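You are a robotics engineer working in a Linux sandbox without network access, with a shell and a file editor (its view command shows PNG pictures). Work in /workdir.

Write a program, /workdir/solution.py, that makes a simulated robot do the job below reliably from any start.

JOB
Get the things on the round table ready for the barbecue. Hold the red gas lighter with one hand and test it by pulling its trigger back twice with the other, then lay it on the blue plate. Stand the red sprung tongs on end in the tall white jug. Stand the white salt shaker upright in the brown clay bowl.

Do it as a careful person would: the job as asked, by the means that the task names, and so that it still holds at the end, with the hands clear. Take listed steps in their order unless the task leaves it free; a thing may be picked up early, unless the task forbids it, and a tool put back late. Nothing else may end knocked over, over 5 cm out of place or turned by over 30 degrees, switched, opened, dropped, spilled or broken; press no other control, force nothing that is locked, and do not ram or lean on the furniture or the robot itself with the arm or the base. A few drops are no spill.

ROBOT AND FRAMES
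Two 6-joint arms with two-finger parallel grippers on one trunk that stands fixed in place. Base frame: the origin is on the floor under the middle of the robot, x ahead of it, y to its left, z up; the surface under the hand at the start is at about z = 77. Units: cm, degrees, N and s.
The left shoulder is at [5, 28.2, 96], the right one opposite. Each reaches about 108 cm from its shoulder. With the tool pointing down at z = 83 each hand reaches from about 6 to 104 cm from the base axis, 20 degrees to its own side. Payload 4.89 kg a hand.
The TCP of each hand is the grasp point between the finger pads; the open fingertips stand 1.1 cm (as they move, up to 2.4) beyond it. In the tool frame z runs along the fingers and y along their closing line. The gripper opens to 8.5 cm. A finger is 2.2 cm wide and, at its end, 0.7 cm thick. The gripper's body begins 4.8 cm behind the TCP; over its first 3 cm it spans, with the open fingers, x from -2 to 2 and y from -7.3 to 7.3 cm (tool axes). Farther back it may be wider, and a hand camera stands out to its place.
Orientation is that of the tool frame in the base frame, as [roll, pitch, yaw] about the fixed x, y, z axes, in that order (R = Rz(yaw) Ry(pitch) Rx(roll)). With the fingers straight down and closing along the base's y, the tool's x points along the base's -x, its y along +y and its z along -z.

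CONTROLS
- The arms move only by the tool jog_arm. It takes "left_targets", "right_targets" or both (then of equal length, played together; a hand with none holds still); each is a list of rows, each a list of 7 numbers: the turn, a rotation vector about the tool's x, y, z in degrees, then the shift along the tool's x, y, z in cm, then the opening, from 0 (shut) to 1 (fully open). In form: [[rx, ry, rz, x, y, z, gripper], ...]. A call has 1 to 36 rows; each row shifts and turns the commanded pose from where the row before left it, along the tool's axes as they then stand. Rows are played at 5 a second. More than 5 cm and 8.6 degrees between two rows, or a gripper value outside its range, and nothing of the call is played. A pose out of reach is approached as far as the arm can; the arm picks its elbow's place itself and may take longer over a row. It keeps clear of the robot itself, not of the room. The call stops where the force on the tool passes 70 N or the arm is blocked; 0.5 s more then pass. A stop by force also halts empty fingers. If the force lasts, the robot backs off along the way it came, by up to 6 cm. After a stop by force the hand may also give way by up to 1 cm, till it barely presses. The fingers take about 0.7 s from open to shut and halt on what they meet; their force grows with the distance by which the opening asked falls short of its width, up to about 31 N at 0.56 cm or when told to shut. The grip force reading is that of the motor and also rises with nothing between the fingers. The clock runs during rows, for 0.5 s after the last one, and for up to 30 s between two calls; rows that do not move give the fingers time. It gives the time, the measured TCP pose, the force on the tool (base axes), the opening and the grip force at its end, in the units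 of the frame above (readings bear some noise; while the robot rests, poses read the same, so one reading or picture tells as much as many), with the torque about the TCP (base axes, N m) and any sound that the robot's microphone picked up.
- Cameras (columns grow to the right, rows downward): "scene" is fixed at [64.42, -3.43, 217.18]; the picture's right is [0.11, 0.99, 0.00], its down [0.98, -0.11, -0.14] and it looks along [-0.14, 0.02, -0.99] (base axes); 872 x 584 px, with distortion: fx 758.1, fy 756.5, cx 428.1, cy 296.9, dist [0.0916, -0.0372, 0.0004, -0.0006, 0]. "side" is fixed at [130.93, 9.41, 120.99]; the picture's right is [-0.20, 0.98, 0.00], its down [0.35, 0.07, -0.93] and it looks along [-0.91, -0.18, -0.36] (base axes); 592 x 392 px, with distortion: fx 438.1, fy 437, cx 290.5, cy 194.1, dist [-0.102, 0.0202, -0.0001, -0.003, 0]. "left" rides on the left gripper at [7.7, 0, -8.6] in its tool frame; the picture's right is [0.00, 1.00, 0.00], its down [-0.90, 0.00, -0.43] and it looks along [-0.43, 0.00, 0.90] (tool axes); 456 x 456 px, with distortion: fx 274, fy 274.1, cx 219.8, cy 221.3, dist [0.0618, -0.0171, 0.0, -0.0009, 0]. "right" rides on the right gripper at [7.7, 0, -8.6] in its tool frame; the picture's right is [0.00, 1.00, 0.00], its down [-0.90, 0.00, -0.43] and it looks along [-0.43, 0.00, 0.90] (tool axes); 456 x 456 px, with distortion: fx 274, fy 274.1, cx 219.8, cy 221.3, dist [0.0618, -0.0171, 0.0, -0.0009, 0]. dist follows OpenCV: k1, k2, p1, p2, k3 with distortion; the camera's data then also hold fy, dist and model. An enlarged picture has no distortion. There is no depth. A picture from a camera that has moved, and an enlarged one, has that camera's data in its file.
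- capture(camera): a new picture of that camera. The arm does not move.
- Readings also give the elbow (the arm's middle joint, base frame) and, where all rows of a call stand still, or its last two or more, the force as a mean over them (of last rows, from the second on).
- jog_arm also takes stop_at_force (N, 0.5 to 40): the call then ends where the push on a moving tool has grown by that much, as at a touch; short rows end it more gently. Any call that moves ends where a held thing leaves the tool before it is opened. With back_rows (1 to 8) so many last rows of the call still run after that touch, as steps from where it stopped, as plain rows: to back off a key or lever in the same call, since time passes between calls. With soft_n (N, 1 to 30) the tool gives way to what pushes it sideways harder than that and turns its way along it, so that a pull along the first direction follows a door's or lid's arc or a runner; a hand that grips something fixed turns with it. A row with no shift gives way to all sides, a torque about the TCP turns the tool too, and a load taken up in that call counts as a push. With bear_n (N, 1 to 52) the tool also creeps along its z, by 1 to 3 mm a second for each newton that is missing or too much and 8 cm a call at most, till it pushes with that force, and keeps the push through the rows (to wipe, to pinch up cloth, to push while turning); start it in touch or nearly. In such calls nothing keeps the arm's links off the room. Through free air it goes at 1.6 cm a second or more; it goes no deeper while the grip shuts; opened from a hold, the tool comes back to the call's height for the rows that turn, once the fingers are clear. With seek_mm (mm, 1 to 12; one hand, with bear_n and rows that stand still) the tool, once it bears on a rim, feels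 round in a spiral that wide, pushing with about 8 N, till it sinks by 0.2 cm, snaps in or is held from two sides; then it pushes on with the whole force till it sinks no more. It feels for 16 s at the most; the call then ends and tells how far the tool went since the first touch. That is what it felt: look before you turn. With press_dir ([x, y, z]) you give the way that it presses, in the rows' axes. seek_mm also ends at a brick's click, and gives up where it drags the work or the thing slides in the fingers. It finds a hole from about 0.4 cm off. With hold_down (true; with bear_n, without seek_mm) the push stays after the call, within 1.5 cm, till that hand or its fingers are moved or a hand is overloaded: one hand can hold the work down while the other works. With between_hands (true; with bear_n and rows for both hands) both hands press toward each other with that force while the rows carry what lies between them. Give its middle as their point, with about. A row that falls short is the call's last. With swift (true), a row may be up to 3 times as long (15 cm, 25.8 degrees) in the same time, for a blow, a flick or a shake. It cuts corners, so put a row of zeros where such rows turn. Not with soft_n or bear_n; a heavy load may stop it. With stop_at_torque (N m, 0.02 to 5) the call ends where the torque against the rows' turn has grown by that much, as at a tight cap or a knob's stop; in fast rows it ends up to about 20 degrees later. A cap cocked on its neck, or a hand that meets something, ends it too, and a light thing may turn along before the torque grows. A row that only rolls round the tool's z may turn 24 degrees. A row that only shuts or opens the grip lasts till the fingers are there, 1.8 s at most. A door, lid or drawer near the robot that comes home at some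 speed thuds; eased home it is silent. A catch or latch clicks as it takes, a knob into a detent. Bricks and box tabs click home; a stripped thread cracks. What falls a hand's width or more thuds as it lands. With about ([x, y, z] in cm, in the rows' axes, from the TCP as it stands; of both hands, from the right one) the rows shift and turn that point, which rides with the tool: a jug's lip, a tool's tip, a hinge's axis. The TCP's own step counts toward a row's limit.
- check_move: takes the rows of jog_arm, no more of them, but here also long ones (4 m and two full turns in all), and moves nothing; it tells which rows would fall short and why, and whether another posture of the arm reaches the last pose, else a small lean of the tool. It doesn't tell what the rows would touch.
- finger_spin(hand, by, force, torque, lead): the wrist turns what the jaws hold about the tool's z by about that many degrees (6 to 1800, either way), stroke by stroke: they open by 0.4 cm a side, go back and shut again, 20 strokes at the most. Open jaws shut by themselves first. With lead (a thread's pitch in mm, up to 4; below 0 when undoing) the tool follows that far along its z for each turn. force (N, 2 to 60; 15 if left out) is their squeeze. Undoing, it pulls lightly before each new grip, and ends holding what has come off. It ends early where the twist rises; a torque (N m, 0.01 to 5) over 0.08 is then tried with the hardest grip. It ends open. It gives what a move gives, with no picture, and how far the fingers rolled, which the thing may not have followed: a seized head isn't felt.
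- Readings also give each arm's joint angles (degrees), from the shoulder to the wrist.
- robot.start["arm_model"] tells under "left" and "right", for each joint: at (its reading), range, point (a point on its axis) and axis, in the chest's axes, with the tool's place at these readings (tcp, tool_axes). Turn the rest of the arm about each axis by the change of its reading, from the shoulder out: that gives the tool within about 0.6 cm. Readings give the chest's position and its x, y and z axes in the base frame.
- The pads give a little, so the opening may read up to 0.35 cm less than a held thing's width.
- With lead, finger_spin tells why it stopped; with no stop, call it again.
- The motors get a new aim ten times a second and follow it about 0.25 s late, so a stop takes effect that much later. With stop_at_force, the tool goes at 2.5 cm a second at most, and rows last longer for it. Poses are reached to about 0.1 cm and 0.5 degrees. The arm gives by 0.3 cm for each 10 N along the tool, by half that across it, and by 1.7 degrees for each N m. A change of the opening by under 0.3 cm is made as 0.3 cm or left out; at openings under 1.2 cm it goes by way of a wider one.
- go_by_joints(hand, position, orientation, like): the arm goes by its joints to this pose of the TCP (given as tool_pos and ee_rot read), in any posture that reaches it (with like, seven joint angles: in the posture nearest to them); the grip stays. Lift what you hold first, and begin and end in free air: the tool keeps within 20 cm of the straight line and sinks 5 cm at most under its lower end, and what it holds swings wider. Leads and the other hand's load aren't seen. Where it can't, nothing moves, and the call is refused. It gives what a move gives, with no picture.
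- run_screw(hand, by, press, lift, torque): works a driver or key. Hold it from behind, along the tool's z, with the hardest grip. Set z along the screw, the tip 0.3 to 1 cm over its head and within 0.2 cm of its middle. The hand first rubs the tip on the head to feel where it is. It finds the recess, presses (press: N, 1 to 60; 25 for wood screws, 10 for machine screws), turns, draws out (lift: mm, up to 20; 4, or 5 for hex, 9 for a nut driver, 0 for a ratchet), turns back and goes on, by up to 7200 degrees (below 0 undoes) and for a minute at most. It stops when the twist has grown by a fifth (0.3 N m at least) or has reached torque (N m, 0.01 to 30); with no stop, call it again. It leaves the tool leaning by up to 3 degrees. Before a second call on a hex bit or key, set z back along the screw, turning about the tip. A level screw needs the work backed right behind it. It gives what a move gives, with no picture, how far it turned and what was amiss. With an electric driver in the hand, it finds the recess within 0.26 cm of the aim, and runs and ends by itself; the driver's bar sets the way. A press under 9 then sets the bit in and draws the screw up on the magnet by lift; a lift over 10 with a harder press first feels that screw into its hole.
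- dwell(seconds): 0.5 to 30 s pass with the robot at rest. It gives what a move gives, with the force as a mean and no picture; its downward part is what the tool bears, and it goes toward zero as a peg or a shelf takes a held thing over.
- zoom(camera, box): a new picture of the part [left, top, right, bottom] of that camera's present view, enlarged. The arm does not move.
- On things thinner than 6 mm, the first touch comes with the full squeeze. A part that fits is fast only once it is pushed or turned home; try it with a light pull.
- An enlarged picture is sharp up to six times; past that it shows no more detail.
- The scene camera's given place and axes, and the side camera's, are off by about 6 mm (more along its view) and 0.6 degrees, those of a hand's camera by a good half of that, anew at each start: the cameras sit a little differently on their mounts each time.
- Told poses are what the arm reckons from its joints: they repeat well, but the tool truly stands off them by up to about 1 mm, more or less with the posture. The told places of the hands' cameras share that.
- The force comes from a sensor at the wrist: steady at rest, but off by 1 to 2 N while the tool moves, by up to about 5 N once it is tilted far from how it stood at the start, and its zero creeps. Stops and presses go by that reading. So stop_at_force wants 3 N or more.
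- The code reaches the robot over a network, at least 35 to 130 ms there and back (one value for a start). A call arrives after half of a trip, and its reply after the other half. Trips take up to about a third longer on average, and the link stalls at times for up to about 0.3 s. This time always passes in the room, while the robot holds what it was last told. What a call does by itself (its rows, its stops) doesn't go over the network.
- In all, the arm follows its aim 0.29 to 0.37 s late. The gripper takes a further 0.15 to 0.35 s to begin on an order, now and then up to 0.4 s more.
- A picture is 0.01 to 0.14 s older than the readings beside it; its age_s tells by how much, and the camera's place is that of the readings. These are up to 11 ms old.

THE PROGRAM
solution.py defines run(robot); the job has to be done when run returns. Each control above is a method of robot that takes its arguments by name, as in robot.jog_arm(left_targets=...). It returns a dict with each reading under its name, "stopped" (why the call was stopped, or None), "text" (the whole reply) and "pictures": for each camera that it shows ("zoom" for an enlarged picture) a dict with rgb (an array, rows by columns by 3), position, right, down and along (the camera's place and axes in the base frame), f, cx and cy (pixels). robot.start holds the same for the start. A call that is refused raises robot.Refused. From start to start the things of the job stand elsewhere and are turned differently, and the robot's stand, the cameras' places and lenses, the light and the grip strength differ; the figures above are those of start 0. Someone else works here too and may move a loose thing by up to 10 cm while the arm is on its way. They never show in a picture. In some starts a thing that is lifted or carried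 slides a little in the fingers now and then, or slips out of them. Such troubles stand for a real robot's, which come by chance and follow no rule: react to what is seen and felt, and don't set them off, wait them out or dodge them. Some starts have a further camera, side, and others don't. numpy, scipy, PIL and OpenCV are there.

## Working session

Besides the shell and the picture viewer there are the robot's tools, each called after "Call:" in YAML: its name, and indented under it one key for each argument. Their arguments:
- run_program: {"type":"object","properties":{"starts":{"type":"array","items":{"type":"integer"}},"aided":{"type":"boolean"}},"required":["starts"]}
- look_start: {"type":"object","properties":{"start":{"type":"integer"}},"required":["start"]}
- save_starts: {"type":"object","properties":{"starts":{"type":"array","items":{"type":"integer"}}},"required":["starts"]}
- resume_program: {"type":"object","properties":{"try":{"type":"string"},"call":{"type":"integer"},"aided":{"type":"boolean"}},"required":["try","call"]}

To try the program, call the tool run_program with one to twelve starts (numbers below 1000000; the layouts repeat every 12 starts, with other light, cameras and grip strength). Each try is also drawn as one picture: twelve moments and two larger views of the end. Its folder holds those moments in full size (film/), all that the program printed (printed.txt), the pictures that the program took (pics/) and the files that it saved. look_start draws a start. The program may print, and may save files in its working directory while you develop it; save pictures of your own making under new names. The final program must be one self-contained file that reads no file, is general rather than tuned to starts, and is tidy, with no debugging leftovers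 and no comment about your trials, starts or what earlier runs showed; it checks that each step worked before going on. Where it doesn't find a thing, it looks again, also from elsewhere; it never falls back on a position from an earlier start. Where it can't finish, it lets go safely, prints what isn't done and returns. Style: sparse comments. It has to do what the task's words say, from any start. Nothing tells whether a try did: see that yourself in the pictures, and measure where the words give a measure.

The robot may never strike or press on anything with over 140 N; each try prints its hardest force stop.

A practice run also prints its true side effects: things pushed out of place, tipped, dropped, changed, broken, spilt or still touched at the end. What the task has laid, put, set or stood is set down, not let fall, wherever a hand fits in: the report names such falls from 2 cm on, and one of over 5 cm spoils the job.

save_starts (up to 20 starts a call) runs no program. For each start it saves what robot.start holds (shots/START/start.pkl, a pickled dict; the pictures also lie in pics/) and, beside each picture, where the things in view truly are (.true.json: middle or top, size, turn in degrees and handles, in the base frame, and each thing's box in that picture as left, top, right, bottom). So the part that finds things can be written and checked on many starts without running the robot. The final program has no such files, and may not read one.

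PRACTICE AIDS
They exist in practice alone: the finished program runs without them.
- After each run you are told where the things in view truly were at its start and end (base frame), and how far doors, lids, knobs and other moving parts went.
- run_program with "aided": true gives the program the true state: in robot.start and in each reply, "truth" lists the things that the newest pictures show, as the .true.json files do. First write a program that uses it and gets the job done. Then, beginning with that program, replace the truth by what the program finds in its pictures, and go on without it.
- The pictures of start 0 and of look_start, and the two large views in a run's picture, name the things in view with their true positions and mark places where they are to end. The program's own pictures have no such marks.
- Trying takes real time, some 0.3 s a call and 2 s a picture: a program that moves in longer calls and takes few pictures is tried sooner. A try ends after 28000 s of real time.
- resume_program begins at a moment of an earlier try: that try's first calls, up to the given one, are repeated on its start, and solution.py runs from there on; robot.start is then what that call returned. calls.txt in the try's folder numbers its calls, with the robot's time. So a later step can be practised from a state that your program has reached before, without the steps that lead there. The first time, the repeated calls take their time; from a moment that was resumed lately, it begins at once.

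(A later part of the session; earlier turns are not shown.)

Call:
run_program:
  starts: [0,1,2,3,4,5,6,7,8,9,10,11]
  aided: true

```text
start 0: the program ran to its end; ended at 63 s after 21 calls; force stops 0; side effects: none; picture: runs/009_start0/film.png
truly, at the start (base frame, cm): gas lighter middle [34.1, -5.0, 78.1], turned 173.0 degrees; lighter trigger middle [36.8, -5.4, 79.6], slid to -0.0 (shut 0.0, open 0.4); enamel plate middle [52.6, -29.0, 78.1], turned -167.0 degrees; tongs middle [38.1, 11.2, 78.5], turned -146.0 degrees; jug top [53.3, 29.8, 77.4], turned 159.0 degrees; salt shaker middle [81.8, -14.0, 80.8], turned -100.0 degrees; clay bowl middle [62.8, 6.6, 80.1], turned 69.0 degrees; jug middle [51.3, 30.6, 85.0], turned 159.0 degrees; tea sachet middle [85.7, 21.8, 80.1], turned 110.0 degrees
truly, at the end (base frame, cm): gas lighter middle [34.1, -5.0, 78.1], turned 173.0 degrees; lighter trigger middle [36.8, -5.4, 79.6], slid to -0.0 (shut 0.0, open 0.4); enamel plate middle [52.6, -29.0, 78.1], turned -167.0 degrees; tongs middle [38.1, 11.2, 78.5], turned -146.0 degrees; jug top [53.3, 29.8, 77.4], turned 159.0 degrees; salt shaker middle [81.8, -14.0, 80.8], turned -100.0 degrees; clay bowl middle [62.8, 6.6, 80.1], turned 69.0 degrees; jug middle [51.3, 30.6, 85.0], turned 159.0 degrees; pepper shaker middle [89.7, 6.0, 80.8], turned 0.0 degrees
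truly, parts that move: lighter trigger slides from 0 (shut) to 4 (open) mm: -0 at the start, -0 to -0 on the way, -0 at the end
lighter -0.2 0.5 2 | plate 0.3 -0.2 | tongs 0.3 -0.1 -1 | salt -0.0 -0.2 | bowl -0.1 0.0 | jug 0.3 0.0 5 | pepper -0.0 -0.1

start 1: the program ran to its end; ended at 64 s after 21 calls; force stops 0; side effects: none; picture: runs/009_start1/film.png
truly, at the start (base frame, cm): gas lighter middle [44.0, 1.3, 78.1], turned -19.0 degrees; lighter trigger middle [41.4, 2.2, 79.6], slid to -0.0 (shut 0.0, open 0.4); enamel plate middle [49.4, -24.8, 78.1], turned -65.0 degrees; tongs middle [68.5, 10.2, 78.5], turned 167.0 degrees; jug top [55.8, 47.1, 77.4], turned -100.0 degrees; salt shaker middle [96.1, -14.3, 80.8], turned 133.0 degrees; clay bowl middle [81.1, -6.6, 80.1], turned 80.0 degrees; jug middle [55.4, 45.0, 85.0], turned -100.0 degrees; tea sachet middle [85.7, 21.8, 80.1], turned 110.0 degrees; tea sachet middle [89.0, 23.0, 80.1], turned 110.0 degrees; sachet box middle [89.0, 23.0, 79.7], turned 20.0 degrees; tea sachet middle [92.3, 24.2, 80.1], turned 110.0 degrees
truly, at the end (base frame, cm): gas lighter middle [44.0, 1.3, 78.1], turned -19.0 degrees; lighter trigger middle [41.4, 2.2, 79.6], slid to -0.0 (shut 0.0, open 0.4); enamel plate middle [49.4, -24.8, 78.1], turned -65.0 degrees; tongs middle [68.5, 10.2, 78.5], turned 167.0 degrees; jug top [55.8, 47.1, 77.4], turned -100.0 degrees; salt shaker middle [96.1, -14.3, 80.8], turned 133.0 degrees; clay bowl middle [81.1, -6.6, 80.1], turned 80.0 degrees; jug middle [55.4, 45.0, 85.0], turned -100.0 degrees; pepper shaker middle [105.8, 6.0, 80.8], turned 0.0 degrees
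truly, parts that move: lighter trigger slides from 0 (shut) to 4 (open) mm: -0 at the start, -0 to -0 on the way, -0 at the end
lighter 0.1 0.1 -1 | plate 0.3 0.2 | tongs -0.1 0.1 1 | salt -0.0 -0.1 | bowl -0.1 0.2 | jug -0.3 0.1 -0 | pepper 0.0 0.1

start 2: the program ran to its end; ended at 55 s after 20 calls; force stops 0; side effects: none; picture: runs/009_start2/film.png
truly, at the start (base frame, cm): gas lighter middle [44.8, -12.5, 78.1], turned 175.0 degrees; lighter trigger middle [47.5, -12.7, 79.6], slid to -0.0 (shut 0.0, open 0.4); enamel plate middle [58.2, -30.8, 78.1], turned -168.0 degrees; tongs middle [69.8, 6.8, 78.5], turned 3.0 degrees; jug top [71.6, 26.7, 77.4], turned -151.0 degrees; salt shaker middle [96.9, 6.1, 80.8], turned -53.0 degrees; clay bowl middle [90.5, -13.3, 80.1], turned -157.0 degrees; jug middle [69.7, 25.7, 85.0], turned -151.0 degrees; tea sachet middle [90.7, 16.8, 80.1], turned 110.0 degrees; tea sachet middle [94.0, 18.0, 80.1], turned 110.0 degrees; sachet box middle [94.0, 18.0, 79.7], turned 20.0 degrees; tea sachet middle [97.3, 19.2, 80.1], turned 110.0 degrees
truly, at the end (base frame, cm): gas lighter middle [44.8, -12.5, 78.1], turned 175.0 degrees; lighter trigger middle [47.5, -12.7, 79.6], slid to -0.0 (shut 0.0, open 0.4); enamel plate middle [58.2, -30.8, 78.1], turned -168.0 degrees; tongs middle [69.8, 6.8, 78.5], turned 3.0 degrees; salt shaker middle [96.9, 6.1, 80.8], turned -53.0 degrees; clay bowl middle [90.5, -13.3, 80.1], turned -157.0 degrees; tea sachet middle [90.7, 16.8, 80.1], turned 110.0 degrees; tea sachet middle [94.0, 18.0, 80.1], turned 110.0 degrees; sachet box middle [94.0, 18.0, 79.7], turned 20.0 degrees; tea sachet middle [97.3, 19.2, 80.1], turned 110.0 degrees; jug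 middle [69.7, 25.7, 85.0], turned -151.0 degrees; sugar jar middle [110.0, 17.0, 83.0], turned 0.0 degrees; pepper shaker middle [109.8, 1.0, 80.8], turned 0.0 degrees
truly, parts that move: lighter trigger slides from 0 (shut) to 4 (open) mm: -0 at the start, -0 to -0 on the way, -0 at the end
lighter -0.2 0.2 0 | plate 0.2 -0.1 | tongs 0.2 0.1 -1 | salt -0.0 -0.1 | bowl 0.3 0.2 | jug -0.1 -0.1 3 | pepper -0.2 -0.0

start 3: the program ran to its end; ended at 59 s after 21 calls; force stops 0; side effects: none; picture: runs/009_start3/film.png
truly, at the start (base frame, cm): gas lighter middle [51.4, 4.8, 78.1], turned -147.0 degrees; lighter trigger middle [53.7, 6.3, 79.6], slid to -0.0 (shut 0.0, open 0.4); enamel plate middle [80.4, -12.1, 78.1], turned -17.0 degrees; tongs middle [41.7, 8.4, 78.5], turned -131.0 degrees; jug top [47.1, 49.1, 77.4], turned 49.0 degrees; salt shaker middle [101.7, 57.3, 80.8], turned 80.0 degrees; clay bowl middle [85.4, 30.5, 80.1], turned 116.0 degrees; jug middle [48.5, 50.7, 85.0], turned 49.0 degrees; tea sachet middle [69.9, 44.2, 80.1], turned 155.0 degrees; tea sachet middle [71.4, 47.4, 80.1], turned 155.0 degrees; sachet box middle [71.4, 47.4, 79.7], turned 65.0 degrees; tea sachet middle [72.9, 50.5, 80.1], turned 155.0 degrees
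truly, at the end (base frame, cm): gas lighter middle [51.4, 4.8, 78.1], turned -147.0 degrees; lighter trigger middle [53.7, 6.3, 79.6], slid to -0.0 (shut 0.0, open 0.4); enamel plate middle [80.4, -12.1, 78.1], turned -17.0 degrees; tongs middle [41.7, 8.4, 78.5], turned -131.0 degrees; salt shaker middle [101.7, 57.3, 80.8], turned 80.0 degrees; clay bowl middle [85.4, 30.5, 80.1], turned 116.0 degrees; sugar jar middle [83.5, 58.0, 83.0], turned 45.0 degrees; pepper shaker middle [97.7, 49.5, 80.8], turned 45.0 degrees; tea sachet middle [72.9, 50.5, 80.1], turned 155.0 degrees; tea sachet middle [71.4, 47.4, 80.1], turned 155.0 degrees; sachet box middle [71.4, 47.4, 79.7], turned 65.0 degrees; tea sachet middle [69.9, 44.2, 80.1], turned 155.0 degrees
truly, parts that move: lighter trigger slides from 0 (shut) to 4 (open) mm: -0 at the start, -0 to -0 on the way, -0 at the end
lighter 0.1 -0.2 1 | plate -0.6 -0.2 | tongs 0.4 0.0 -1 | salt -0.0 0.1 | bowl -0.1 0.2 | jug -0.1 0.0 -1 | pepper 0.2 0.4

start 4: the program ran to its end; ended at 61 s after 21 calls; force stops 0; side effects: none; picture: runs/009_start4/film.png
truly, at the start (base frame, cm): gas lighter middle [41.6, -5.0, 78.1], turned 25.0 degrees; lighter trigger middle [39.1, -6.1, 79.6], slid to -0.0 (shut 0.0, open 0.4); enamel plate middle [49.4, -24.7, 78.1], turned 56.0 degrees; tongs middle [68.4, -9.6, 78.5], turned -33.0 degrees; jug top [98.9, 2.2, 77.4], turned 47.0 degrees; salt shaker middle [99.1, -49.4, 80.8], turned -107.0 degrees; clay bowl middle [91.7, -28.1, 80.1], turned -110.0 degrees
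truly, at the end (base frame, cm): gas lighter middle [41.6, -5.0, 78.1], turned 25.0 degrees; lighter trigger middle [39.1, -6.1, 79.6], slid to -0.0 (shut 0.0, open 0.4); enamel plate middle [49.4, -24.7, 78.1], turned 56.0 degrees; tongs middle [68.4, -9.6, 78.5], turned -33.0 degrees; jug top [98.9, 2.2, 77.4], turned 47.0 degrees; salt shaker middle [99.1, -49.4, 80.8], turned -107.0 degrees; clay bowl middle [91.7, -28.1, 80.1], turned -110.0 degrees; pepper shaker middle [107.9, -42.7, 80.8], turned -45.0 degrees; sugar jar middle [114.6, -26.8, 83.0], turned -45.0 degrees; tea sachet middle [104.0, -14.8, 80.1], turned 65.0 degrees; tea sachet middle [107.1, -16.3, 80.1], turned 65.0 degrees; tea sachet middle [100.8, -13.3, 80.1], turned 65.0 degrees; sachet box middle [104.0, -14.8, 79.7], turned -25.0 degrees
truly, parts that move: lighter trigger slides from 0 (shut) to 4 (open) mm: -0 at the start, -0 to -0 on the way, -0 at the end
lighter 0.1 -0.4 -0 | plate -0.1 0.0 | tongs 0.4 -0.2 0 | salt 0.0 -0.1 | bowl -0.1 0.3 | pepper 0.2 -0.0 | jug 0.1 -0.4 1

start 5: the program ran to its end; ended at 55 s after 21 calls; force stops 0; side effects: none; picture: runs/009_start5/film.png
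truly, at the start (base frame, cm): gas lighter middle [39.0, -0.3, 78.1], turned -159.0 degrees; lighter trigger middle [41.6, 0.7, 79.6], slid to -0.0 (shut 0.0, open 0.4); enamel plate middle [49.0, -23.0, 78.1], turned 0.0 degrees; tongs middle [55.0, 11.4, 78.5], turned -171.0 degrees; jug top [56.6, 27.5, 77.4], turned 126.0 degrees; salt shaker middle [73.1, 6.0, 80.8], turned 8.0 degrees; clay bowl middle [73.7, -9.4, 80.1], turned -128.0 degrees; jug middle [55.3, 29.2, 85.0], turned 126.0 degrees
truly, at the end (base frame, cm): gas lighter middle [39.0, -0.3, 78.1], turned -159.0 degrees; lighter trigger middle [41.6, 0.7, 79.6], slid to -0.0 (shut 0.0, open 0.4); enamel plate middle [49.0, -23.0, 78.1], turned 0.0 degrees; tongs middle [55.0, 11.4, 78.5], turned -171.0 degrees; salt shaker middle [73.1, 6.0, 80.8], turned 8.0 degrees; clay bowl middle [73.7, -9.4, 80.1], turned -128.0 degrees; jug middle [55.3, 29.2, 85.0], turned 126.0 degrees; tea sachet middle [90.7, 21.8, 80.1], turned 110.0 degrees; tea sachet middle [94.0, 23.0, 80.1], turned 110.0 degrees; sachet box middle [94.0, 23.0, 79.7], turned 20.0 degrees; pepper shaker middle [99.0, 6.0, 80.8], turned 0.0 degrees; tea sachet middle [97.3, 24.2, 80.1], turned 110.0 degrees
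truly, parts that move: lighter trigger slides from 0 (shut) to 4 (open) mm: -0 at the start, -0 to -0 on the way, -0 at the end
lighter -0.2 0.0 -1 | plate 0.1 -0.2 | tongs 0.2 0.3 -0 | salt -0.0 -0.1 | bowl 0.1 0.1 | jug 0.2 -0.1 -2 | pepper -0.1 0.1

start 6: the program ran to its end; ended at 56 s after 21 calls; force stops 0; side effects: none; picture: runs/009_start6/film.png
truly, at the start (base frame, cm): gas lighter middle [48.2, -2.3, 78.1], turned 4.0 degrees; lighter trigger middle [45.5, -2.5, 79.6], slid to -0.0 (shut 0.0, open 0.4); enamel plate middle [51.0, -22.0, 78.1], turned 0.0 degrees; tongs middle [42.5, 20.2, 78.5], turned 95.0 degrees; jug top [55.6, 8.0, 77.4], turned 81.0 degrees; salt shaker middle [106.7, 14.6, 80.8], turned 66.0 degrees; clay bowl middle [76.1, -6.0, 80.1], turned 176.0 degrees; tea sachet middle [85.7, 26.8, 80.1], turned 110.0 degrees; tea sachet middle [89.0, 28.0, 80.1], turned 110.0 degrees; jug middle [55.9, 10.1, 85.0], turned 81.0 degrees; sachet box middle [89.0, 28.0, 79.7], turned 20.0 degrees; tea sachet middle [92.3, 29.2, 80.1], turned 110.0 degrees
truly, at the end (base frame, cm): gas lighter middle [48.2, -2.3, 78.1], turned 4.0 degrees; lighter trigger middle [45.5, -2.5, 79.6], slid to -0.0 (shut 0.0, open 0.4); enamel plate middle [51.0, -22.0, 78.1], turned 0.0 degrees; tongs middle [42.5, 20.2, 78.5], turned 95.0 degrees; jug top [55.6, 8.0, 77.4], turned 81.0 degrees; salt shaker middle [106.7, 14.6, 80.8], turned 66.0 degrees; clay bowl middle [76.1, -6.0, 80.1], turned 176.0 degrees; tea sachet middle [89.0, 28.0, 80.1], turned 110.0 degrees; tea sachet middle [92.3, 29.2, 80.1], turned 110.0 degrees; tea sachet middle [85.7, 26.8, 80.1], turned 110.0 degrees; sugar jar middle [105.0, 27.0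, 83.0], turned 0.0 degrees; sachet box middle [89.0, 28.0, 79.7], turned 20.0 degrees; pepper shaker middle [101.0, 7.0, 80.8], turned 0.0 degrees; jug middle [55.9, 10.1, 85.0], turned 81.0 degrees
truly, parts that move: lighter trigger slides from 0 (shut) to 4 (open) mm: -0 at the start, -0 to -0 on the way, -0 at the end
lighter -0.1 -0.4 1 | plate -0.1 -0.1 | tongs -0.1 0.3 -0 | salt -0.2 0.1 | bowl 0.3 0.3 | jug -0.3 -0.0 3 | pepper -0.1 0.0

start 7: the program ran to its end; ended at 62 s after 21 calls; force stops 0; side effects: none; picture: runs/009_start7/film.png
truly, at the start (base frame, cm): gas lighter middle [44.0, -0.6, 78.1], turned -7.0 degrees; lighter trigger middle [41.3, -0.2, 79.6], slid to -0.0 (shut 0.0, open 0.4); enamel plate middle [48.4, -27.5, 78.1], turned -20.0 degrees; tongs middle [45.3, 11.7, 78.5], turned -180.0 degrees; salt shaker middle [103.6, -11.5, 80.8], turned -140.0 degrees; clay bowl middle [76.2, -14.4, 80.1], turned -24.0 degrees; jug middle [63.8, 22.7, 85.0], turned -19.0 degrees
truly, at the end (base frame, cm): gas lighter middle [44.0, -0.6, 78.1], turned -7.0 degrees; lighter trigger middle [41.3, -0.2, 79.6], slid to -0.0 (shut 0.0, open 0.4); enamel plate middle [48.4, -27.5, 78.1], turned -20.0 degrees; tongs middle [45.3, 11.7, 78.5], turned -180.0 degrees; salt shaker middle [103.6, -11.5, 80.8], turned -140.0 degrees; clay bowl middle [76.2, -14.4, 80.1], turned -24.0 degrees; pepper shaker middle [96.2, 1.0, 80.8], turned 0.0 degrees; tea sachet middle [90.7, 16.8, 80.1], turned 110.0 degrees; tea sachet middle [94.0, 18.0, 80.1], turned 110.0 degrees; sachet box middle [94.0, 18.0, 79.7], turned 20.0 degrees; tea sachet middle [97.3, 19.2, 80.1], turned 110.0 degrees; jug middle [63.8, 22.7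, 85.0], turned -19.0 degrees; sugar jar middle [110.0, 17.0, 83.0], turned 0.0 degrees
truly, parts that move: lighter trigger slides from 0 (shut) to 4 (open) mm: -0 at the start, -0 to -0 on the way, -0 at the end
lighter 0.2 -0.0 -1 | plate 0.3 -0.1 | tongs -0.0 0.0 1 | salt -0.2 0.1 | bowl 0.1 -0.2 | jug -0.0 0.2 -5 | pepper 0.1 -0.0

start 8: the program ran to its end; ended at 61 s after 21 calls; force stops 0; side effects: none; picture: runs/009_start8/film.png
truly, at the start (base frame, cm): gas lighter middle [47.3, -6.3, 78.1], turned -13.0 degrees; lighter trigger middle [44.6, -5.7, 79.6], slid to -0.0 (shut 0.0, open 0.4); enamel plate middle [52.9, -28.3, 78.1], turned 76.0 degrees; tongs middle [52.5, 23.0, 78.5], turned -81.0 degrees; salt shaker middle [105.3, -5.0, 80.8], turned -136.0 degrees; clay bowl middle [67.8, -4.0, 80.1], turned 0.0 degrees; jug middle [67.4, 20.8, 85.0], turned -26.0 degrees; tea sachet middle [85.7, 21.8, 80.1], turned 110.0 degrees
truly, at the end (base frame, cm): gas lighter middle [47.3, -6.3, 78.1], turned -13.0 degrees; lighter trigger middle [44.6, -5.7, 79.6], slid to -0.0 (shut 0.0, open 0.4); enamel plate middle [52.9, -28.3, 78.1], turned 76.0 degrees; tongs middle [52.5, 23.0, 78.5], turned -81.0 degrees; salt shaker middle [105.3, -5.0, 80.8], turned -136.0 degrees; clay bowl middle [67.8, -4.0, 80.1], turned 0.0 degrees; pepper shaker middle [97.5, 6.0, 80.8], turned 0.0 degrees; tea sachet middle [85.7, 21.8, 80.1], turned 110.0 degrees; tea sachet middle [89.0, 23.0, 80.1], turned 110.0 degrees; sugar jar middle [105.0, 22.0, 83.0], turned 0.0 degrees; sachet box middle [89.0, 23.0, 79.7], turned 20.0 degrees; tea sachet middle [92.3, 24.2, 80.1], turned 110.0 degrees; jug middle [67.4, 20.8, 85.0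], turned -26.0 degrees
truly, parts that move: lighter trigger slides from 0 (shut) to 4 (open) mm: -0 at the start, -0 to -0 on the way, -0 at the end
lighter -0.1 -0.3 1 | plate 0.0 -0.0 | tongs -0.1 -0.2 1 | salt -0.1 0.0 | bowl 0.0 0.1 | jug 0.1 -0.0 -2 | pepper -0.0 0.1

start 9: the program ran to its end; ended at 57 s after 20 calls; force stops 0; side effects: none; picture: runs/009_start9/film.png
truly, at the start (base frame, cm): gas lighter middle [41.8, -7.5, 78.1], turned 68.0 degrees; lighter trigger middle [40.8, -10.1, 79.6], slid to -0.0 (shut 0.0, open 0.4); enamel plate middle [60.4, -21.4, 78.1], turned 99.0 degrees; tongs middle [59.6, 13.3, 78.5], turned -65.0 degrees; jug top [60.2, 35.3, 77.4], turned 81.0 degrees; salt shaker middle [103.4, 4.5, 80.8], turned 174.0 degrees; clay bowl middle [90.2, -0.1, 80.1], turned -66.0 degrees; jug middle [60.5, 37.4, 85.0], turned 81.0 degrees; tea sachet middle [90.7, 21.8, 80.1], turned 110.0 degrees; tea sachet middle [94.0, 23.0, 80.1], turned 110.0 degrees; sachet box middle [94.0, 23.0, 79.7], turned 20.0 degrees
truly, at the end (base frame, cm): gas lighter middle [41.8, -7.5, 78.1], turned 68.0 degrees; lighter trigger middle [40.8, -10.1, 79.6], slid to -0.0 (shut 0.0, open 0.4); enamel plate middle [60.4, -21.4, 78.1], turned 99.0 degrees; tongs middle [59.6, 13.3, 78.5], turned -65.0 degrees; jug top [60.2, 35.3, 77.4], turned 81.0 degrees; salt shaker middle [103.4, 4.5, 80.8], turned 174.0 degrees; clay bowl middle [90.2, -0.1, 80.1], turned -66.0 degrees; tea sachet middle [90.7, 21.8, 80.1], turned 110.0 degrees; tea sachet middle [94.0, 23.0, 80.1], turned 110.0 degrees; sachet box middle [94.0, 23.0, 79.7], turned 20.0 degrees; tea sachet middle [97.3, 24.2, 80.1], turned 110.0 degrees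; sugar jar middle [110.0, 22.0, 83.0], turned 0.0 degrees; pepper shaker middle [114.5, 6.0, 80.8], turned 0.0 degrees; jug middle [60.5, 37.4, 85.0], turned 81.0 degrees
truly, parts that move: lighter trigger slides from 0 (shut) to 4 (open) mm: -0 at the start, -0 to -0 on the way, -0 at the end
lighter -0.2 -0.3 0 | plate -0.4 -0.1 | tongs 0.3 0.0 -0 | salt 0.2 0.0 | bowl 0.0 0.3 | jug -0.0 -0.0 -1 | pepper -0.3 0.1

start 10: the program ran to its end; ended at 65 s after 21 calls; force stops 0; side effects: none; picture: runs/009_start10/film.png
truly, at the start (base frame, cm): gas lighter middle [44.7, 1.6, 78.1], turned -152.0 degrees; lighter trigger middle [47.1, 2.9, 79.6], slid to -0.0 (shut 0.0, open 0.4); enamel plate middle [51.1, -25.3, 78.1], turned -137.0 degrees; tongs middle [63.8, 16.3, 78.5], turned -166.0 degrees; salt shaker middle [110.8, -57.1, 80.8], turned -79.0 degrees; clay bowl middle [85.0, -27.3, 80.1], turned -53.0 degrees
truly, at the end (base frame, cm): gas lighter middle [44.7, 1.6, 78.1], turned -152.0 degrees; enamel plate middle [51.1, -25.3, 78.1], turned -137.0 degrees; tongs middle [63.8, 16.3, 78.5], turned -166.0 degrees; salt shaker middle [110.8, -57.1, 80.8], turned -79.0 degrees; clay bowl middle [85.0, -27.3, 80.1], turned -53.0 degrees; pepper shaker middle [108.7, -43.6, 80.8], turned -45.0 degrees; sugar jar middle [114.6, -26.9, 83.0], turned -45.0 degrees
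truly, parts that move: lighter trigger slides from 0 (shut) to 4 (open) mm: -0 at the start, -0 to -0 on the way, -0 at the end
lighter -0.0 -0.1 0 | plate 0.4 0.7 | tongs 0.0 -0.1 1 | salt 0.4 0.0 | bowl 0.4 0.2 | jug 0.1 -0.2 -2 | pepper 0.8 -0.0

start 11: the program ran to its end; ended at 62 s after 21 calls; force stops 0; side effects: none; picture: runs/009_start11/film.png
truly, at the start (base frame, cm): gas lighter middle [50.3, 1.8, 78.1], turned -53.0 degrees; lighter trigger middle [48.6, 4.0, 79.6], slid to -0.0 (shut 0.0, open 0.4); enamel plate middle [58.6, -26.7, 78.1], turned 11.0 degrees; tongs middle [39.9, 14.6, 78.5], turned -90.0 degrees; salt shaker middle [99.3, -4.4, 80.8], turned 91.0 degrees; clay bowl middle [76.5, -1.1, 80.1], turned 37.0 degrees; jug middle [67.7, 30.3, 85.0], turned -62.0 degrees; tea sachet middle [85.7, 16.8, 80.1], turned 110.0 degrees
truly, at the end (base frame, cm): gas lighter middle [50.3, 1.8, 78.1], turned -53.0 degrees; lighter trigger middle [48.6, 4.0, 79.6], slid to -0.0 (shut 0.0, open 0.4); enamel plate middle [58.6, -26.7, 78.1], turned 11.0 degrees; tongs middle [39.9, 14.6, 78.5], turned -90.0 degrees; salt shaker middle [99.3, -4.4, 80.8], turned 91.0 degrees; clay bowl middle [76.5, -1.1, 80.1], turned 37.0 degrees; pepper shaker middle [101.0, 5.7, 80.8], turned 0.0 degrees; tea sachet middle [85.7, 16.8, 80.1], turned 110.0 degrees; tea sachet middle [89.0, 18.0, 80.1], turned 110.0 degrees; sachet box middle [89.0, 18.0, 79.7], turned 20.0 degrees; tea sachet middle [92.3, 19.2, 80.1], turned 110.0 degrees; sugar jar middle [105.0, 17.0, 83.0], turned 0.0 degrees; jug middle [67.7, 30.3, 85.0], turned -62.0 degrees
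truly, parts that move: lighter trigger slides from 0 (shut) to 4 (open) mm: -0 at the start, -0 to -0 on the way, -0 at the end
lighter 0.4 -0.3 1 | plate 0.3 -0.2 | tongs 0.6 0.1 0 | salt -0.1 -0.2 | bowl -0.1 -0.1 | jug -0.0 0.1 2 | pepper -0.2 -0.3
```

```bash
cd /workdir && ls -la . src dev && cat src/geom.py
```

```text
.:
total 76
drwxr-xr-x  8 agent agent  4096 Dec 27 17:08 .
drwxr-xr-x 22 root  root   4096 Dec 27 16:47 ..
drwxr-xr-x  3 agent agent  4096 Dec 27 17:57 dev
drwxr-xr-x  2 agent agent  4096 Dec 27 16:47 pics
drwxr-xr-x 32 agent agent  4096 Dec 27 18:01 runs
drwxr-xr-x 22 agent agent  4096 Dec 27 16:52 shots
-rw-r--r--  1 agent agent 44078 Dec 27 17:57 solution.py
drwxr-xr-x  2 agent agent  4096 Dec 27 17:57 src
drwxr-xr-x  3 agent agent  4096 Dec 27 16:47 start0

dev:
total 14196
drwxr-xr-x 3 agent agent    4096 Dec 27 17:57 .
drwxr-xr-x 8 agent agent    4096 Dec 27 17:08 ..
drwxr-xr-x 2 agent agent    4096 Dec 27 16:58 __pycache__
-rw-r--r-- 1 agent agent 1355248 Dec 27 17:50 a.png
-rw-r--r-- 1 agent agent   10130 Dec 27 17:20 aided1.py
-rw-r--r-- 1 agent agent 2901754 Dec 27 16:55 b.png
-rw-r--r-- 1 agent agent     393 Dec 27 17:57 build.py
-rw-r--r-- 1 agent agent     402 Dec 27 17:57 d_survey.py
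-rw-r--r-- 1 agent agent     816 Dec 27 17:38 data.py
-rw-r--r-- 1 agent agent    3341 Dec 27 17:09 lib0.py
-rw-r--r-- 1 agent agent 3275162 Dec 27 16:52 m0.png
-rw-r--r-- 1 agent agent 3264058 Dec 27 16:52 m1.png
-rw-r--r-- 1 agent agent 3249721 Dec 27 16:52 m2.png
-rw-r--r-- 1 agent agent     548 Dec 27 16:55 mo.py
-rw-r--r-- 1 agent agent     800 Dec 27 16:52 mont.py
-rw-r--r-- 1 agent agent    1204 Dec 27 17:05 rect.py
-rw-r--r-- 1 agent agent  399128 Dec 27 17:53 shk.npy
-rw-r--r-- 1 agent agent    2259 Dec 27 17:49 shk.py
-rw-r--r-- 1 agent agent    2000 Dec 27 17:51 shk2.py
-rw-r--r-- 1 agent agent     982 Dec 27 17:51 shk3.py
-rw-r--r-- 1 agent agent    3451 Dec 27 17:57 spy.py
-rw-r--r-- 1 agent agent    1163 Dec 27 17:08 t1.py
-rw-r--r-- 1 agent agent     598 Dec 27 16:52 tr.py
-rw-r--r-- 1 agent agent    1286 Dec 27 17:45 vis.py

src:
total 52
drwxr-xr-x 2 agent agent  4096 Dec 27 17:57 .
drwxr-xr-x 8 agent agent  4096 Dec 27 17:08 ..
-rw-r--r-- 1 agent agent 10185 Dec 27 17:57 body.py
-rw-r--r-- 1 agent agent  7334 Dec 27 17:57 eyes.py
-rw-r--r-- 1 agent agent  6929 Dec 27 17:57 geom.py
-rw-r--r-- 1 agent agent 15777 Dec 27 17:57 view.py
"""Barbecue table: test the lighter and lay it on the plate, stand the tongs in the jug, the salt in the bowl.

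Units are cm, degrees and N. Poses are 4 x 4 matrices in the base frame.
"""
import itertools

import cv2
import numpy as np
from scipy.optimize import minimize
from scipy.spatial.transform import Rotation

TABLE = 77.0
HANDS = ("right", "left")
OTHER = {"right": "left", "left": "right"}
FULL_OPEN = 8.5


# ---------------------------------------------------------------- poses

def shift(x=0.0, y=0.0, z=0.0):
    T = np.eye(4)
    T[:3, 3] = x, y, z
    return T


def turn(axis, degrees):
    i = "xyz".index(axis)
    j, k = (i + 1) % 3, (i + 2) % 3
    c, s = np.cos(np.radians(degrees)), np.sin(np.radians(degrees))
    T = np.eye(4)
    T[j, j], T[j, k], T[k, j], T[k, k] = c, -s, s, c
    return T


def inverse(T):
    return np.linalg.inv(T)


def apply(T, points):
    return np.asarray(points, float) @ T[:3, :3].T + T[:3, 3]


def on_table(x, y, yaw=0.0):
    return shift(x, y, TABLE) @ turn("z", yaw)


def heading(T):
    return np.degrees(np.arctan2(T[1, 0], T[0, 0]))


def bearing(vector):
    return np.degrees(np.arctan2(vector[1], vector[0]))


def apart(A, B):
    """Distance and angle between two poses."""
    cos = (np.trace(A[:3, :3].T @ B[:3, :3]) - 1) / 2
    return np.linalg.norm(A[:3, 3] - B[:3, 3]), np.degrees(np.arccos(np.clip(cos, -1, 1)))


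def straight(A, B, step=4.0, angle=7.5):
    """Poses along the straight way from A to B, without A."""
    d, a = apart(A, B)
    n = int(max(1, np.ceil(d / step), np.ceil(a / angle)))
    vec = Rotation.from_matrix(A[:3, :3].T @ B[:3, :3]).as_rotvec()
    parts = np.arange(1, n + 1)[:, None] / n
    out = np.tile(np.eye(4), (n, 1, 1))
    out[:, :3, :3] = A[:3, :3] @ Rotation.from_rotvec(parts * vec).as_matrix()
    out[:, :3, 3] = A[:3, 3] + parts * (B[:3, 3] - A[:3, 3])
    return list(out)


def pointing(lean, camera_ahead=False):
    """Tool pointing down and leaning toward +x, with its camera on the -x side unless ahead."""
    return turn("y", 180 - lean) @ turn("z", 180 * camera_ahead)


def chain(a, b, radius, n):
    return [(*p, radius) for p in np.linspace(a, b, n)]


def moved(T, spheres):
    return np.column_stack([apply(T, spheres[:, :3]), spheres[:, 3]])


def sphere_gap(a, b):
    return (np.linalg.norm(a[:, None, :3] - b[None, :, :3], axis=2) - a[:, None, 3] - b[None, :, 3]).min()


def post_gap(spheres, posts):
    """Least gap between spheres (x, y, z, r) and upright cylinders (x, y, top, r)."""
    if not len(posts):
        return np.inf
    side = np.hypot(spheres[:, None, 0] - posts[:, 0], spheres[:, None, 1] - posts[:, 1]) - posts[:, 3]
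    above = spheres[:, None, 2] - posts[:, 2]
    gap = np.hypot(np.maximum(side, 0), np.maximum(above, 0)) + np.minimum(np.maximum(side, above), 0)
    return (gap - spheres[:, None, 3]).min()


# ---------------------------------------------------------------- the robot's build

UPPER_ARM, FOREARM, WRIST_OFFSET, WRIST, HAND_LENGTH = 42.5, 39.2, 13.4, 10.0, 24.2
JOINT_RANGE = np.array([[-170, 170], [-95, 112], [4, 164], [-66, 273], [10, 170], [-175, 175]])
STAND = np.array([(0, y, 80, 18) for y in range(-45, 46, 10)] + [(-4, 0, 200, 5)], float)
FINGER_SPHERES = 12


def finger_reach(opening):
    return np.interp(opening, [2.6, 4.3, 6.0, 8.5], [2.4, 2.2, 1.9, 1.1])


def hand_spheres(opening):
    tip, y = finger_reach(opening), opening / 2
    knuckle = np.array([0, 4.7 + 0.12 * opening, tip - 9.0 - 0.13 * opening])
    pads = [(x, s * (y + out), tip - back, r) for s in (-1, 1) for x in (-0.5, 0.5)
            for out, back, r in ((0.35, 0.6, 0.6), (0.65, 1.9, 0.75), (0.7, 3.2, 0.8))]
    links = [p for s in (-1, 1) for p in chain((0, s * (y + 1.4), tip - 5.3), knuckle * (1, s, 1), 1.9, 3)]
    body = chain((0, -2, -7), (0, 2, -7), 2.3, 3) + chain((0, 0, -11.7), (0, 0, -26), 4.1, 6)
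    box = [(-4.4, y, z, 1.5) for y in (-0.7, 0.7) for z in (-9.3, -11.3)]
    camera = [(8.3, 0, -10.3, 2.3), (5.3, 0, -12.2, 1.2)]
    return np.array(pads + links + body + box + camera)


class Arm:
    """Kinematics of one arm, elbow up; the left arm is the right one's mirror image."""

    def __init__(self, hand, start):
        self.mirror = np.array([1, 1 if hand == "right" else -1, 1])
        self.base = np.add(start["chest position"], start["arm_model"][hand]["point"][0])

    def joints(self, T):
        x, y, z = T[:3, :3].T * self.mirror * self.mirror[:, None]
        w = (T[:3, 3] - self.base) * self.mirror - HAND_LENGTH * z
        radius = np.hypot(w[0], w[1])
        if radius < WRIST_OFFSET + 6:
            return None
        pan = np.arctan2(w[1], w[0]) - np.arcsin(WRIST_OFFSET / radius)
        ahead, inward = np.array([np.cos(pan), np.sin(pan), 0]), np.array([-np.sin(pan), np.cos(pan), 0])
        pitch = np.arctan2(z @ ahead, -z[2])
        link = np.cos(pitch) * ahead + (0, 0, np.sin(pitch))
        w = w - WRIST * link
        cos = ((w @ ahead) ** 2 + w[2] ** 2 - UPPER_ARM ** 2 - FOREARM ** 2) / (2 * UPPER_ARM * FOREARM)
        if abs(cos) > 1:
            return None
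        elbow = np.arccos(cos)
        lift = np.arctan2(w @ ahead, w[2]) - np.arctan2(FOREARM * np.sin(elbow), UPPER_ARM + FOREARM * cos)
        roll = np.arctan2(link @ y, -link @ x)
        return np.degrees([pan, lift, elbow, lift + elbow + pitch, np.arccos(z @ inward), roll])

    def frames(self, q):
        shoulder = turn("z", q[0]) @ turn("y", q[1])
        elbow = shoulder @ shift(z=UPPER_ARM) @ turn("y", q[2])
        wrist = elbow @ shift(z=FOREARM) @ turn("y", -q[3]) @ shift(y=WRIST_OFFSET)
        tool = wrist @ shift(x=WRIST) @ turn("x", 90 - q[4]) @ pointing(0) @ turn("z", q[5]) @ shift(z=HAND_LENGTH)
        flip = np.diag([*self.mirror, 1])
        return [shift(*self.base) @ flip @ T for T in (shoulder, elbow, wrist, tool @ flip)]

    def pose(self, q):
        return self.frames(q)[3]

    LINKS = [np.array(chain((0, 2, 0), (0, 15, 0), 6.5, 3) + chain((0, 13.8, 7), (0, 13.8, 36), 5.2, 8)),
             np.array(chain((0, 2, 0), (0, 15, 0), 6.3, 4) + chain((0, 0.7, 6), (0, 0.7, 34), 4.1, 9)),
             np.array(chain((0, -14.5, 0), (0, -3, 0), 4.4, 4) + chain((-2, 0, 0), (7, 0, 0), 4.4, 4))]

    def spheres(self, q):
        """Upper arm, forearm and wrist."""
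        return [moved(T, link) for T, link in zip(self.frames(q), self.LINKS)]

    @staticmethod
    def slack(q):
        """Room to the joints' ends, 4 degrees counting as 1 cm."""
        return min((q - JOINT_RANGE[:, 0]).min(), (JOINT_RANGE[:, 1] - q).min()) / 4

    def by_joints(self, A, B):
        qa, qb = self.joints(A), self.joints(B)
        if qa is None or qb is None:
            return None
        fine = [self.pose(q) for q in np.linspace(qa, qb, 9)]
        n = max(len(straight(a, b, 1, 2)) for a, b in zip(fine, fine[1:])) * 8 // 4 + 1
        return [self.pose(q) for q in np.linspace(qa, qb, n + 1)[1:]]
```

```bash
cd /workdir && cat src/body.py
```

```text
# ---------------------------------------------------------------- the things

TRIGGER = np.array([2.05, 0, 2.93])
TONGS_LENGTH = 24.5
JUG_FLOOR, JUG_HEIGHT = 0.4, 16.0
BOWL_FLOOR, BOWL_HEIGHT = 0.5, 6.1
PLATE_FLOOR, PLATE_HEIGHT = 1.0, 2.3
RADIUS = {"table": 55.0, "plate": 10.8, "bowl": 7.2, "jug": 5.1}
HEIGHT = {"table": 0.0, "plate": PLATE_HEIGHT, "bowl": BOWL_HEIGHT, "jug": JUG_HEIGHT}
WIDTH = {"lighter": (2.0, 3.0), "tongs": (0.7, 2.2), "salt": (3.0, 4.2)}


def ring(radius, top, thickness, n):
    return [(radius * np.cos(a), radius * np.sin(a), top, thickness) for a in np.arange(n) * 2 * np.pi / n]


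# A thing's origin is under it. Lighter: x from the middle of its body along the wand.
# Tongs: x from the start of the red sleeves to the tips. Jug: x toward the handle.
SPHERES = {
    "lighter": np.array(chain((-3.3, 0, 1.1), (3.3, 0, 1.1), 1.5, 5) + chain((5.5, 0, 1.1), (13.5, 0, 1.1), 0.7, 7)),
    "tongs": np.array([p for s in (-1, 1) for p in chain((-2.7, 0, 1.5), (23.5, s * 3.3, 1.5), 1.0, 16)]),
    "salt": np.array(chain((0, 0, 1.8), (0, 0, 6.0), 1.9, 4)),
}
SPHERES["pepper"] = SPHERES["salt"]
POSTS = {
    "plate": np.array(ring(10.2, PLATE_HEIGHT, 0.9, 40) + [(0, 0, 0.8, 10)]),
    "bowl": np.array(ring(6.9, BOWL_HEIGHT, 0.7, 36) + ring(5.6, 3.3, 0.8, 20) + [(0, 0, 1, 5)]),
    "jug": np.array(ring(4.7, JUG_HEIGHT, 0.6, 28) + chain((6, 0, 14), (8.7, 0, 14), 1.0, 3)),
    "standing tongs": np.array([(0, 0, 28.5, 6.5)]),
}


def posts_of(name, T):
    if name in POSTS:
        return moved(T, POSTS[name])
    spheres = moved(T, SPHERES[name])
    spheres[:, 2] += spheres[:, 3]
    return spheres


# ---------------------------------------------------------------- moving

AMPLE = 2.5


class Setback(Exception):
    """A step went otherwise than planned; the scene has to be looked at afresh."""


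class Body:
    """The two arms, what they hold and what they must keep clear of."""

    def __init__(self, robot):
        self.robot, self.now = robot, robot.start
        self.arms = {hand: Arm(hand, robot.start) for hand in HANDS}
        self.asked = dict.fromkeys(HANDS, FULL_OPEN)
        self.loads = {}
        self.things = {}
        self.clutter = np.zeros((0, 4))
        self.heard = ""

    def pose(self, hand):
        T = shift(*self.now[hand + "_tool_pos"])
        T[:3, :3] = Rotation.from_euler("xyz", self.now[hand + "_ee_rot"], degrees=True).as_matrix()
        return T

    def opening(self, hand):
        return self.now[hand + "_opening"]

    def spheres(self, hand, T=None, load=True):
        if T is None:
            T, q = self.pose(hand), np.delete(self.now[hand + "_joint angles"], 2)
        else:
            q = self.arms[hand].joints(T)
        parts = self.arms[hand].spheres(q) + [moved(T, hand_spheres(self.opening(hand)))]
        if load and hand in self.loads:
            name, grasp = self.loads[hand]
            parts.append(moved(T @ inverse(grasp), SPHERES[name]))
        return np.vstack(parts)

    def posts(self, skip=()):
        held = [name for name, _ in self.loads.values()]
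        return np.vstack([STAND] + [posts_of(name, T) for name, T in self.things.items() if name not in (*skip, *held)])

    def gauge(self, hand, opening=None, skip=(), load=True, other=None):
        """A function that tells how much room, in cm, the arm has at a pose."""
        arm, posts = self.arms[hand], self.posts(skip)
        shape = hand_spheres(self.opening(hand) if opening is None else opening)
        cargo = np.zeros((0, 4))
        if load and hand in self.loads:
            name, grasp = self.loads[hand]
            cargo = moved(inverse(grasp), SPHERES[name])
        other = self.spheres(OTHER[hand]) if other is None else other

        def room(T):
            q = arm.joints(T)
            if q is None:
                return -np.inf
            upper, fore, wrist = arm.spheres(q)
            tool = moved(T, np.vstack([shape, cargo]))
            every = np.vstack([tool, upper[3:], fore, wrist])
            low = every[:, 2] - every[:, 3] - TABLE
            low[:FINGER_SPHERES] += AMPLE
            near = every[low < posts[len(STAND):, 2].max(initial=TABLE) - TABLE + 2 * AMPLE + 2]
            return min(arm.slack(q), low.min(), 80 - (abs(every[:, 1]) + every[:, 3]).max(),
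                       post_gap(every, STAND), post_gap(near, posts) if len(near) else np.inf,
                       sphere_gap(every, other), sphere_gap(tool, upper), sphere_gap(tool, fore[:-2]) + 1,
                       max(post_gap(every, self.clutter), 0.2))
        return room

    def within_reach(self, hand, T):
        """The pose, drawn toward the arm's base as far as the elbow needs."""
        arm = self.arms[hand]
        inward = (arm.base - T[:3, 3]) * (1, 1, 0)
        for distance in np.arange(0, 40, 0.5):
            drawn = shift(*inward * distance / np.linalg.norm(inward)) @ T
            q = arm.joints(drawn)
            if q is not None and q[2] > 14:
                return drawn
        return T

    def ways(self, hand, start, goal):
        """Ways from start to goal, the low and direct ones first."""
        arm = self.arms[hand]

        def raised(T, z):
            return self.within_reach(hand, shift(z=z - T[2, 3]) @ T) if z > T[2, 3] else T

        low = min(start[2, 3], goal[2, 3])
        stops = [[start, goal]]
        stops += [[raised(start, z), raised(goal, z)] for z in low + np.array([3, 6, 10, 15, 21, 28, 36, 45])]
        random = np.random.default_rng(0)
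        for _ in range(40):
            a, b = (raised(T, low + random.uniform(0, 35)) for T in (start, goal))
            qa, qb = arm.joints(a), arm.joints(b)
            if qa is not None and qb is not None:
                q = qa + (qb - qa) * random.uniform(0, 1, 6) + random.uniform(-1, 1, 6) * (25, 25, 20, 20, 20, 0)
                stops.append([a, arm.pose(q), b])
        for points in stops:
            for link in (straight, arm.by_joints):
                legs = [link(a, b) for a, b in zip(points, points[1:])]
                if all(legs):
                    yield (straight(start, points[0]) if points[0] is not start else []) + sum(legs, []) + \
                        (straight(points[-1], goal) if points[-1] is not goal else [])

    def route(self, hand, goal):
        room, start, arm = self.gauge(hand), self.pose(hand), self.arms[hand]
        at_start, at_goal = room(start), room(goal)
        if at_goal < 0:
            return None
        upright = None
        if hand in self.loads and self.loads[hand][0] == "salt":
            upright = inverse(self.loads[hand][1])[:3, 2]
            least = min(start[2, :3] @ upright, goal[2, :3] @ upright) - 0.1
        best, best_path = -np.inf, None
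        for path in self.ways(hand, start, goal):
            worst, last = np.inf, arm.joints(start)
            for T in path:
                q = arm.joints(T)
                if q is None or (last is not None and abs(q - last).max() > 30) or worst <= best:
                    break
                if upright is not None and T[2, :3] @ upright < least:
                    break
                need = min(AMPLE, at_start + 0.1 * sum(apart(T, start)), at_goal + 0.1 * sum(apart(T, goal)))
                worst, last = min(worst, room(T) - need), q
            else:
                if worst > best:
                    best, best_path = worst, path
                if best > -0.3:
                    break
        return best_path if best > -1.8 else None

    def play(self, hand, path, **options):
        """Move through the poses; tells why the arm stopped short, if it did."""
        for first in range(0, len(path), 36):
            rows, last = [], self.pose(hand)
            for T in path[first:first + 36]:
                for part in straight(last, T, 4.9, 8.5):
                    step, last = inverse(last) @ part, part
                    vec = Rotation.from_matrix(step[:3, :3]).as_rotvec(degrees=True)
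                    rows.append([*map(float, vec), *map(float, step[:3, 3]), self.asked[hand] / FULL_OPEN])
            for i in range(0, len(rows), 36):
                self.jog(hand, rows[i:i + 36], **options)
                if self.now["stopped"]:
                    return self.now["stopped"]
        return None

    def jog(self, hand, rows, **options):
        try:
            self.now = self.robot.jog_arm(**{hand + "_targets": rows}, **options)
        except self.robot.Refused as refusal:
            raise Setback(f"a move was refused: {refusal}") from refusal
        self.heard += str(self.now.get("heard") or "")
        for holder, (name, _) in list(self.loads.items()):
            if self.opening(holder) < WIDTH[name][0] / 2:
                del self.loads[holder]
                self.things.pop(name, None)
                raise Setback(f"the {name} slipped out of the {holder} hand")

    def follow(self, hand, path):
        stopped = self.play(hand, path)
        if stopped:
            raise Setback(f"the {hand} arm was held up: {stopped}")
        distance, angle = apart(self.pose(hand), path[-1])
        if distance > 1.5 or angle > 6:
            raise Setback(f"the {hand} arm fell short of its aim")

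    def slide(self, hand, goal, step=3.0):
        self.follow(hand, straight(self.pose(hand), goal, step))

    def go(self, hand, goal):
        distance, angle = apart(self.pose(hand), goal)
        if distance < 0.3 and angle < 1.5:
            return
        path = self.route(hand, goal)
        if path is None:
            raise Setback(f"no clear way for the {hand} arm")
        self.follow(hand, path)

    def feel(self, hand, goal, force=4.0, step=0.25):
        """Move slowly toward the goal; tells whether something was touched on the way."""
        return bool(self.play(hand, straight(self.pose(hand), goal, step), stop_at_force=force))

    def grip(self, hand, opening):
        self.asked[hand] = float(opening)
        self.jog(hand, [[0, 0, 0, 0, 0, 0, self.asked[hand] / FULL_OPEN]])

    def rest_pose(self, hand):
        return shift(38, self.arms[hand].base[1], 114) @ pointing(0)

    def park(self, hand):
        self.go(hand, self.rest_pose(hand))
```

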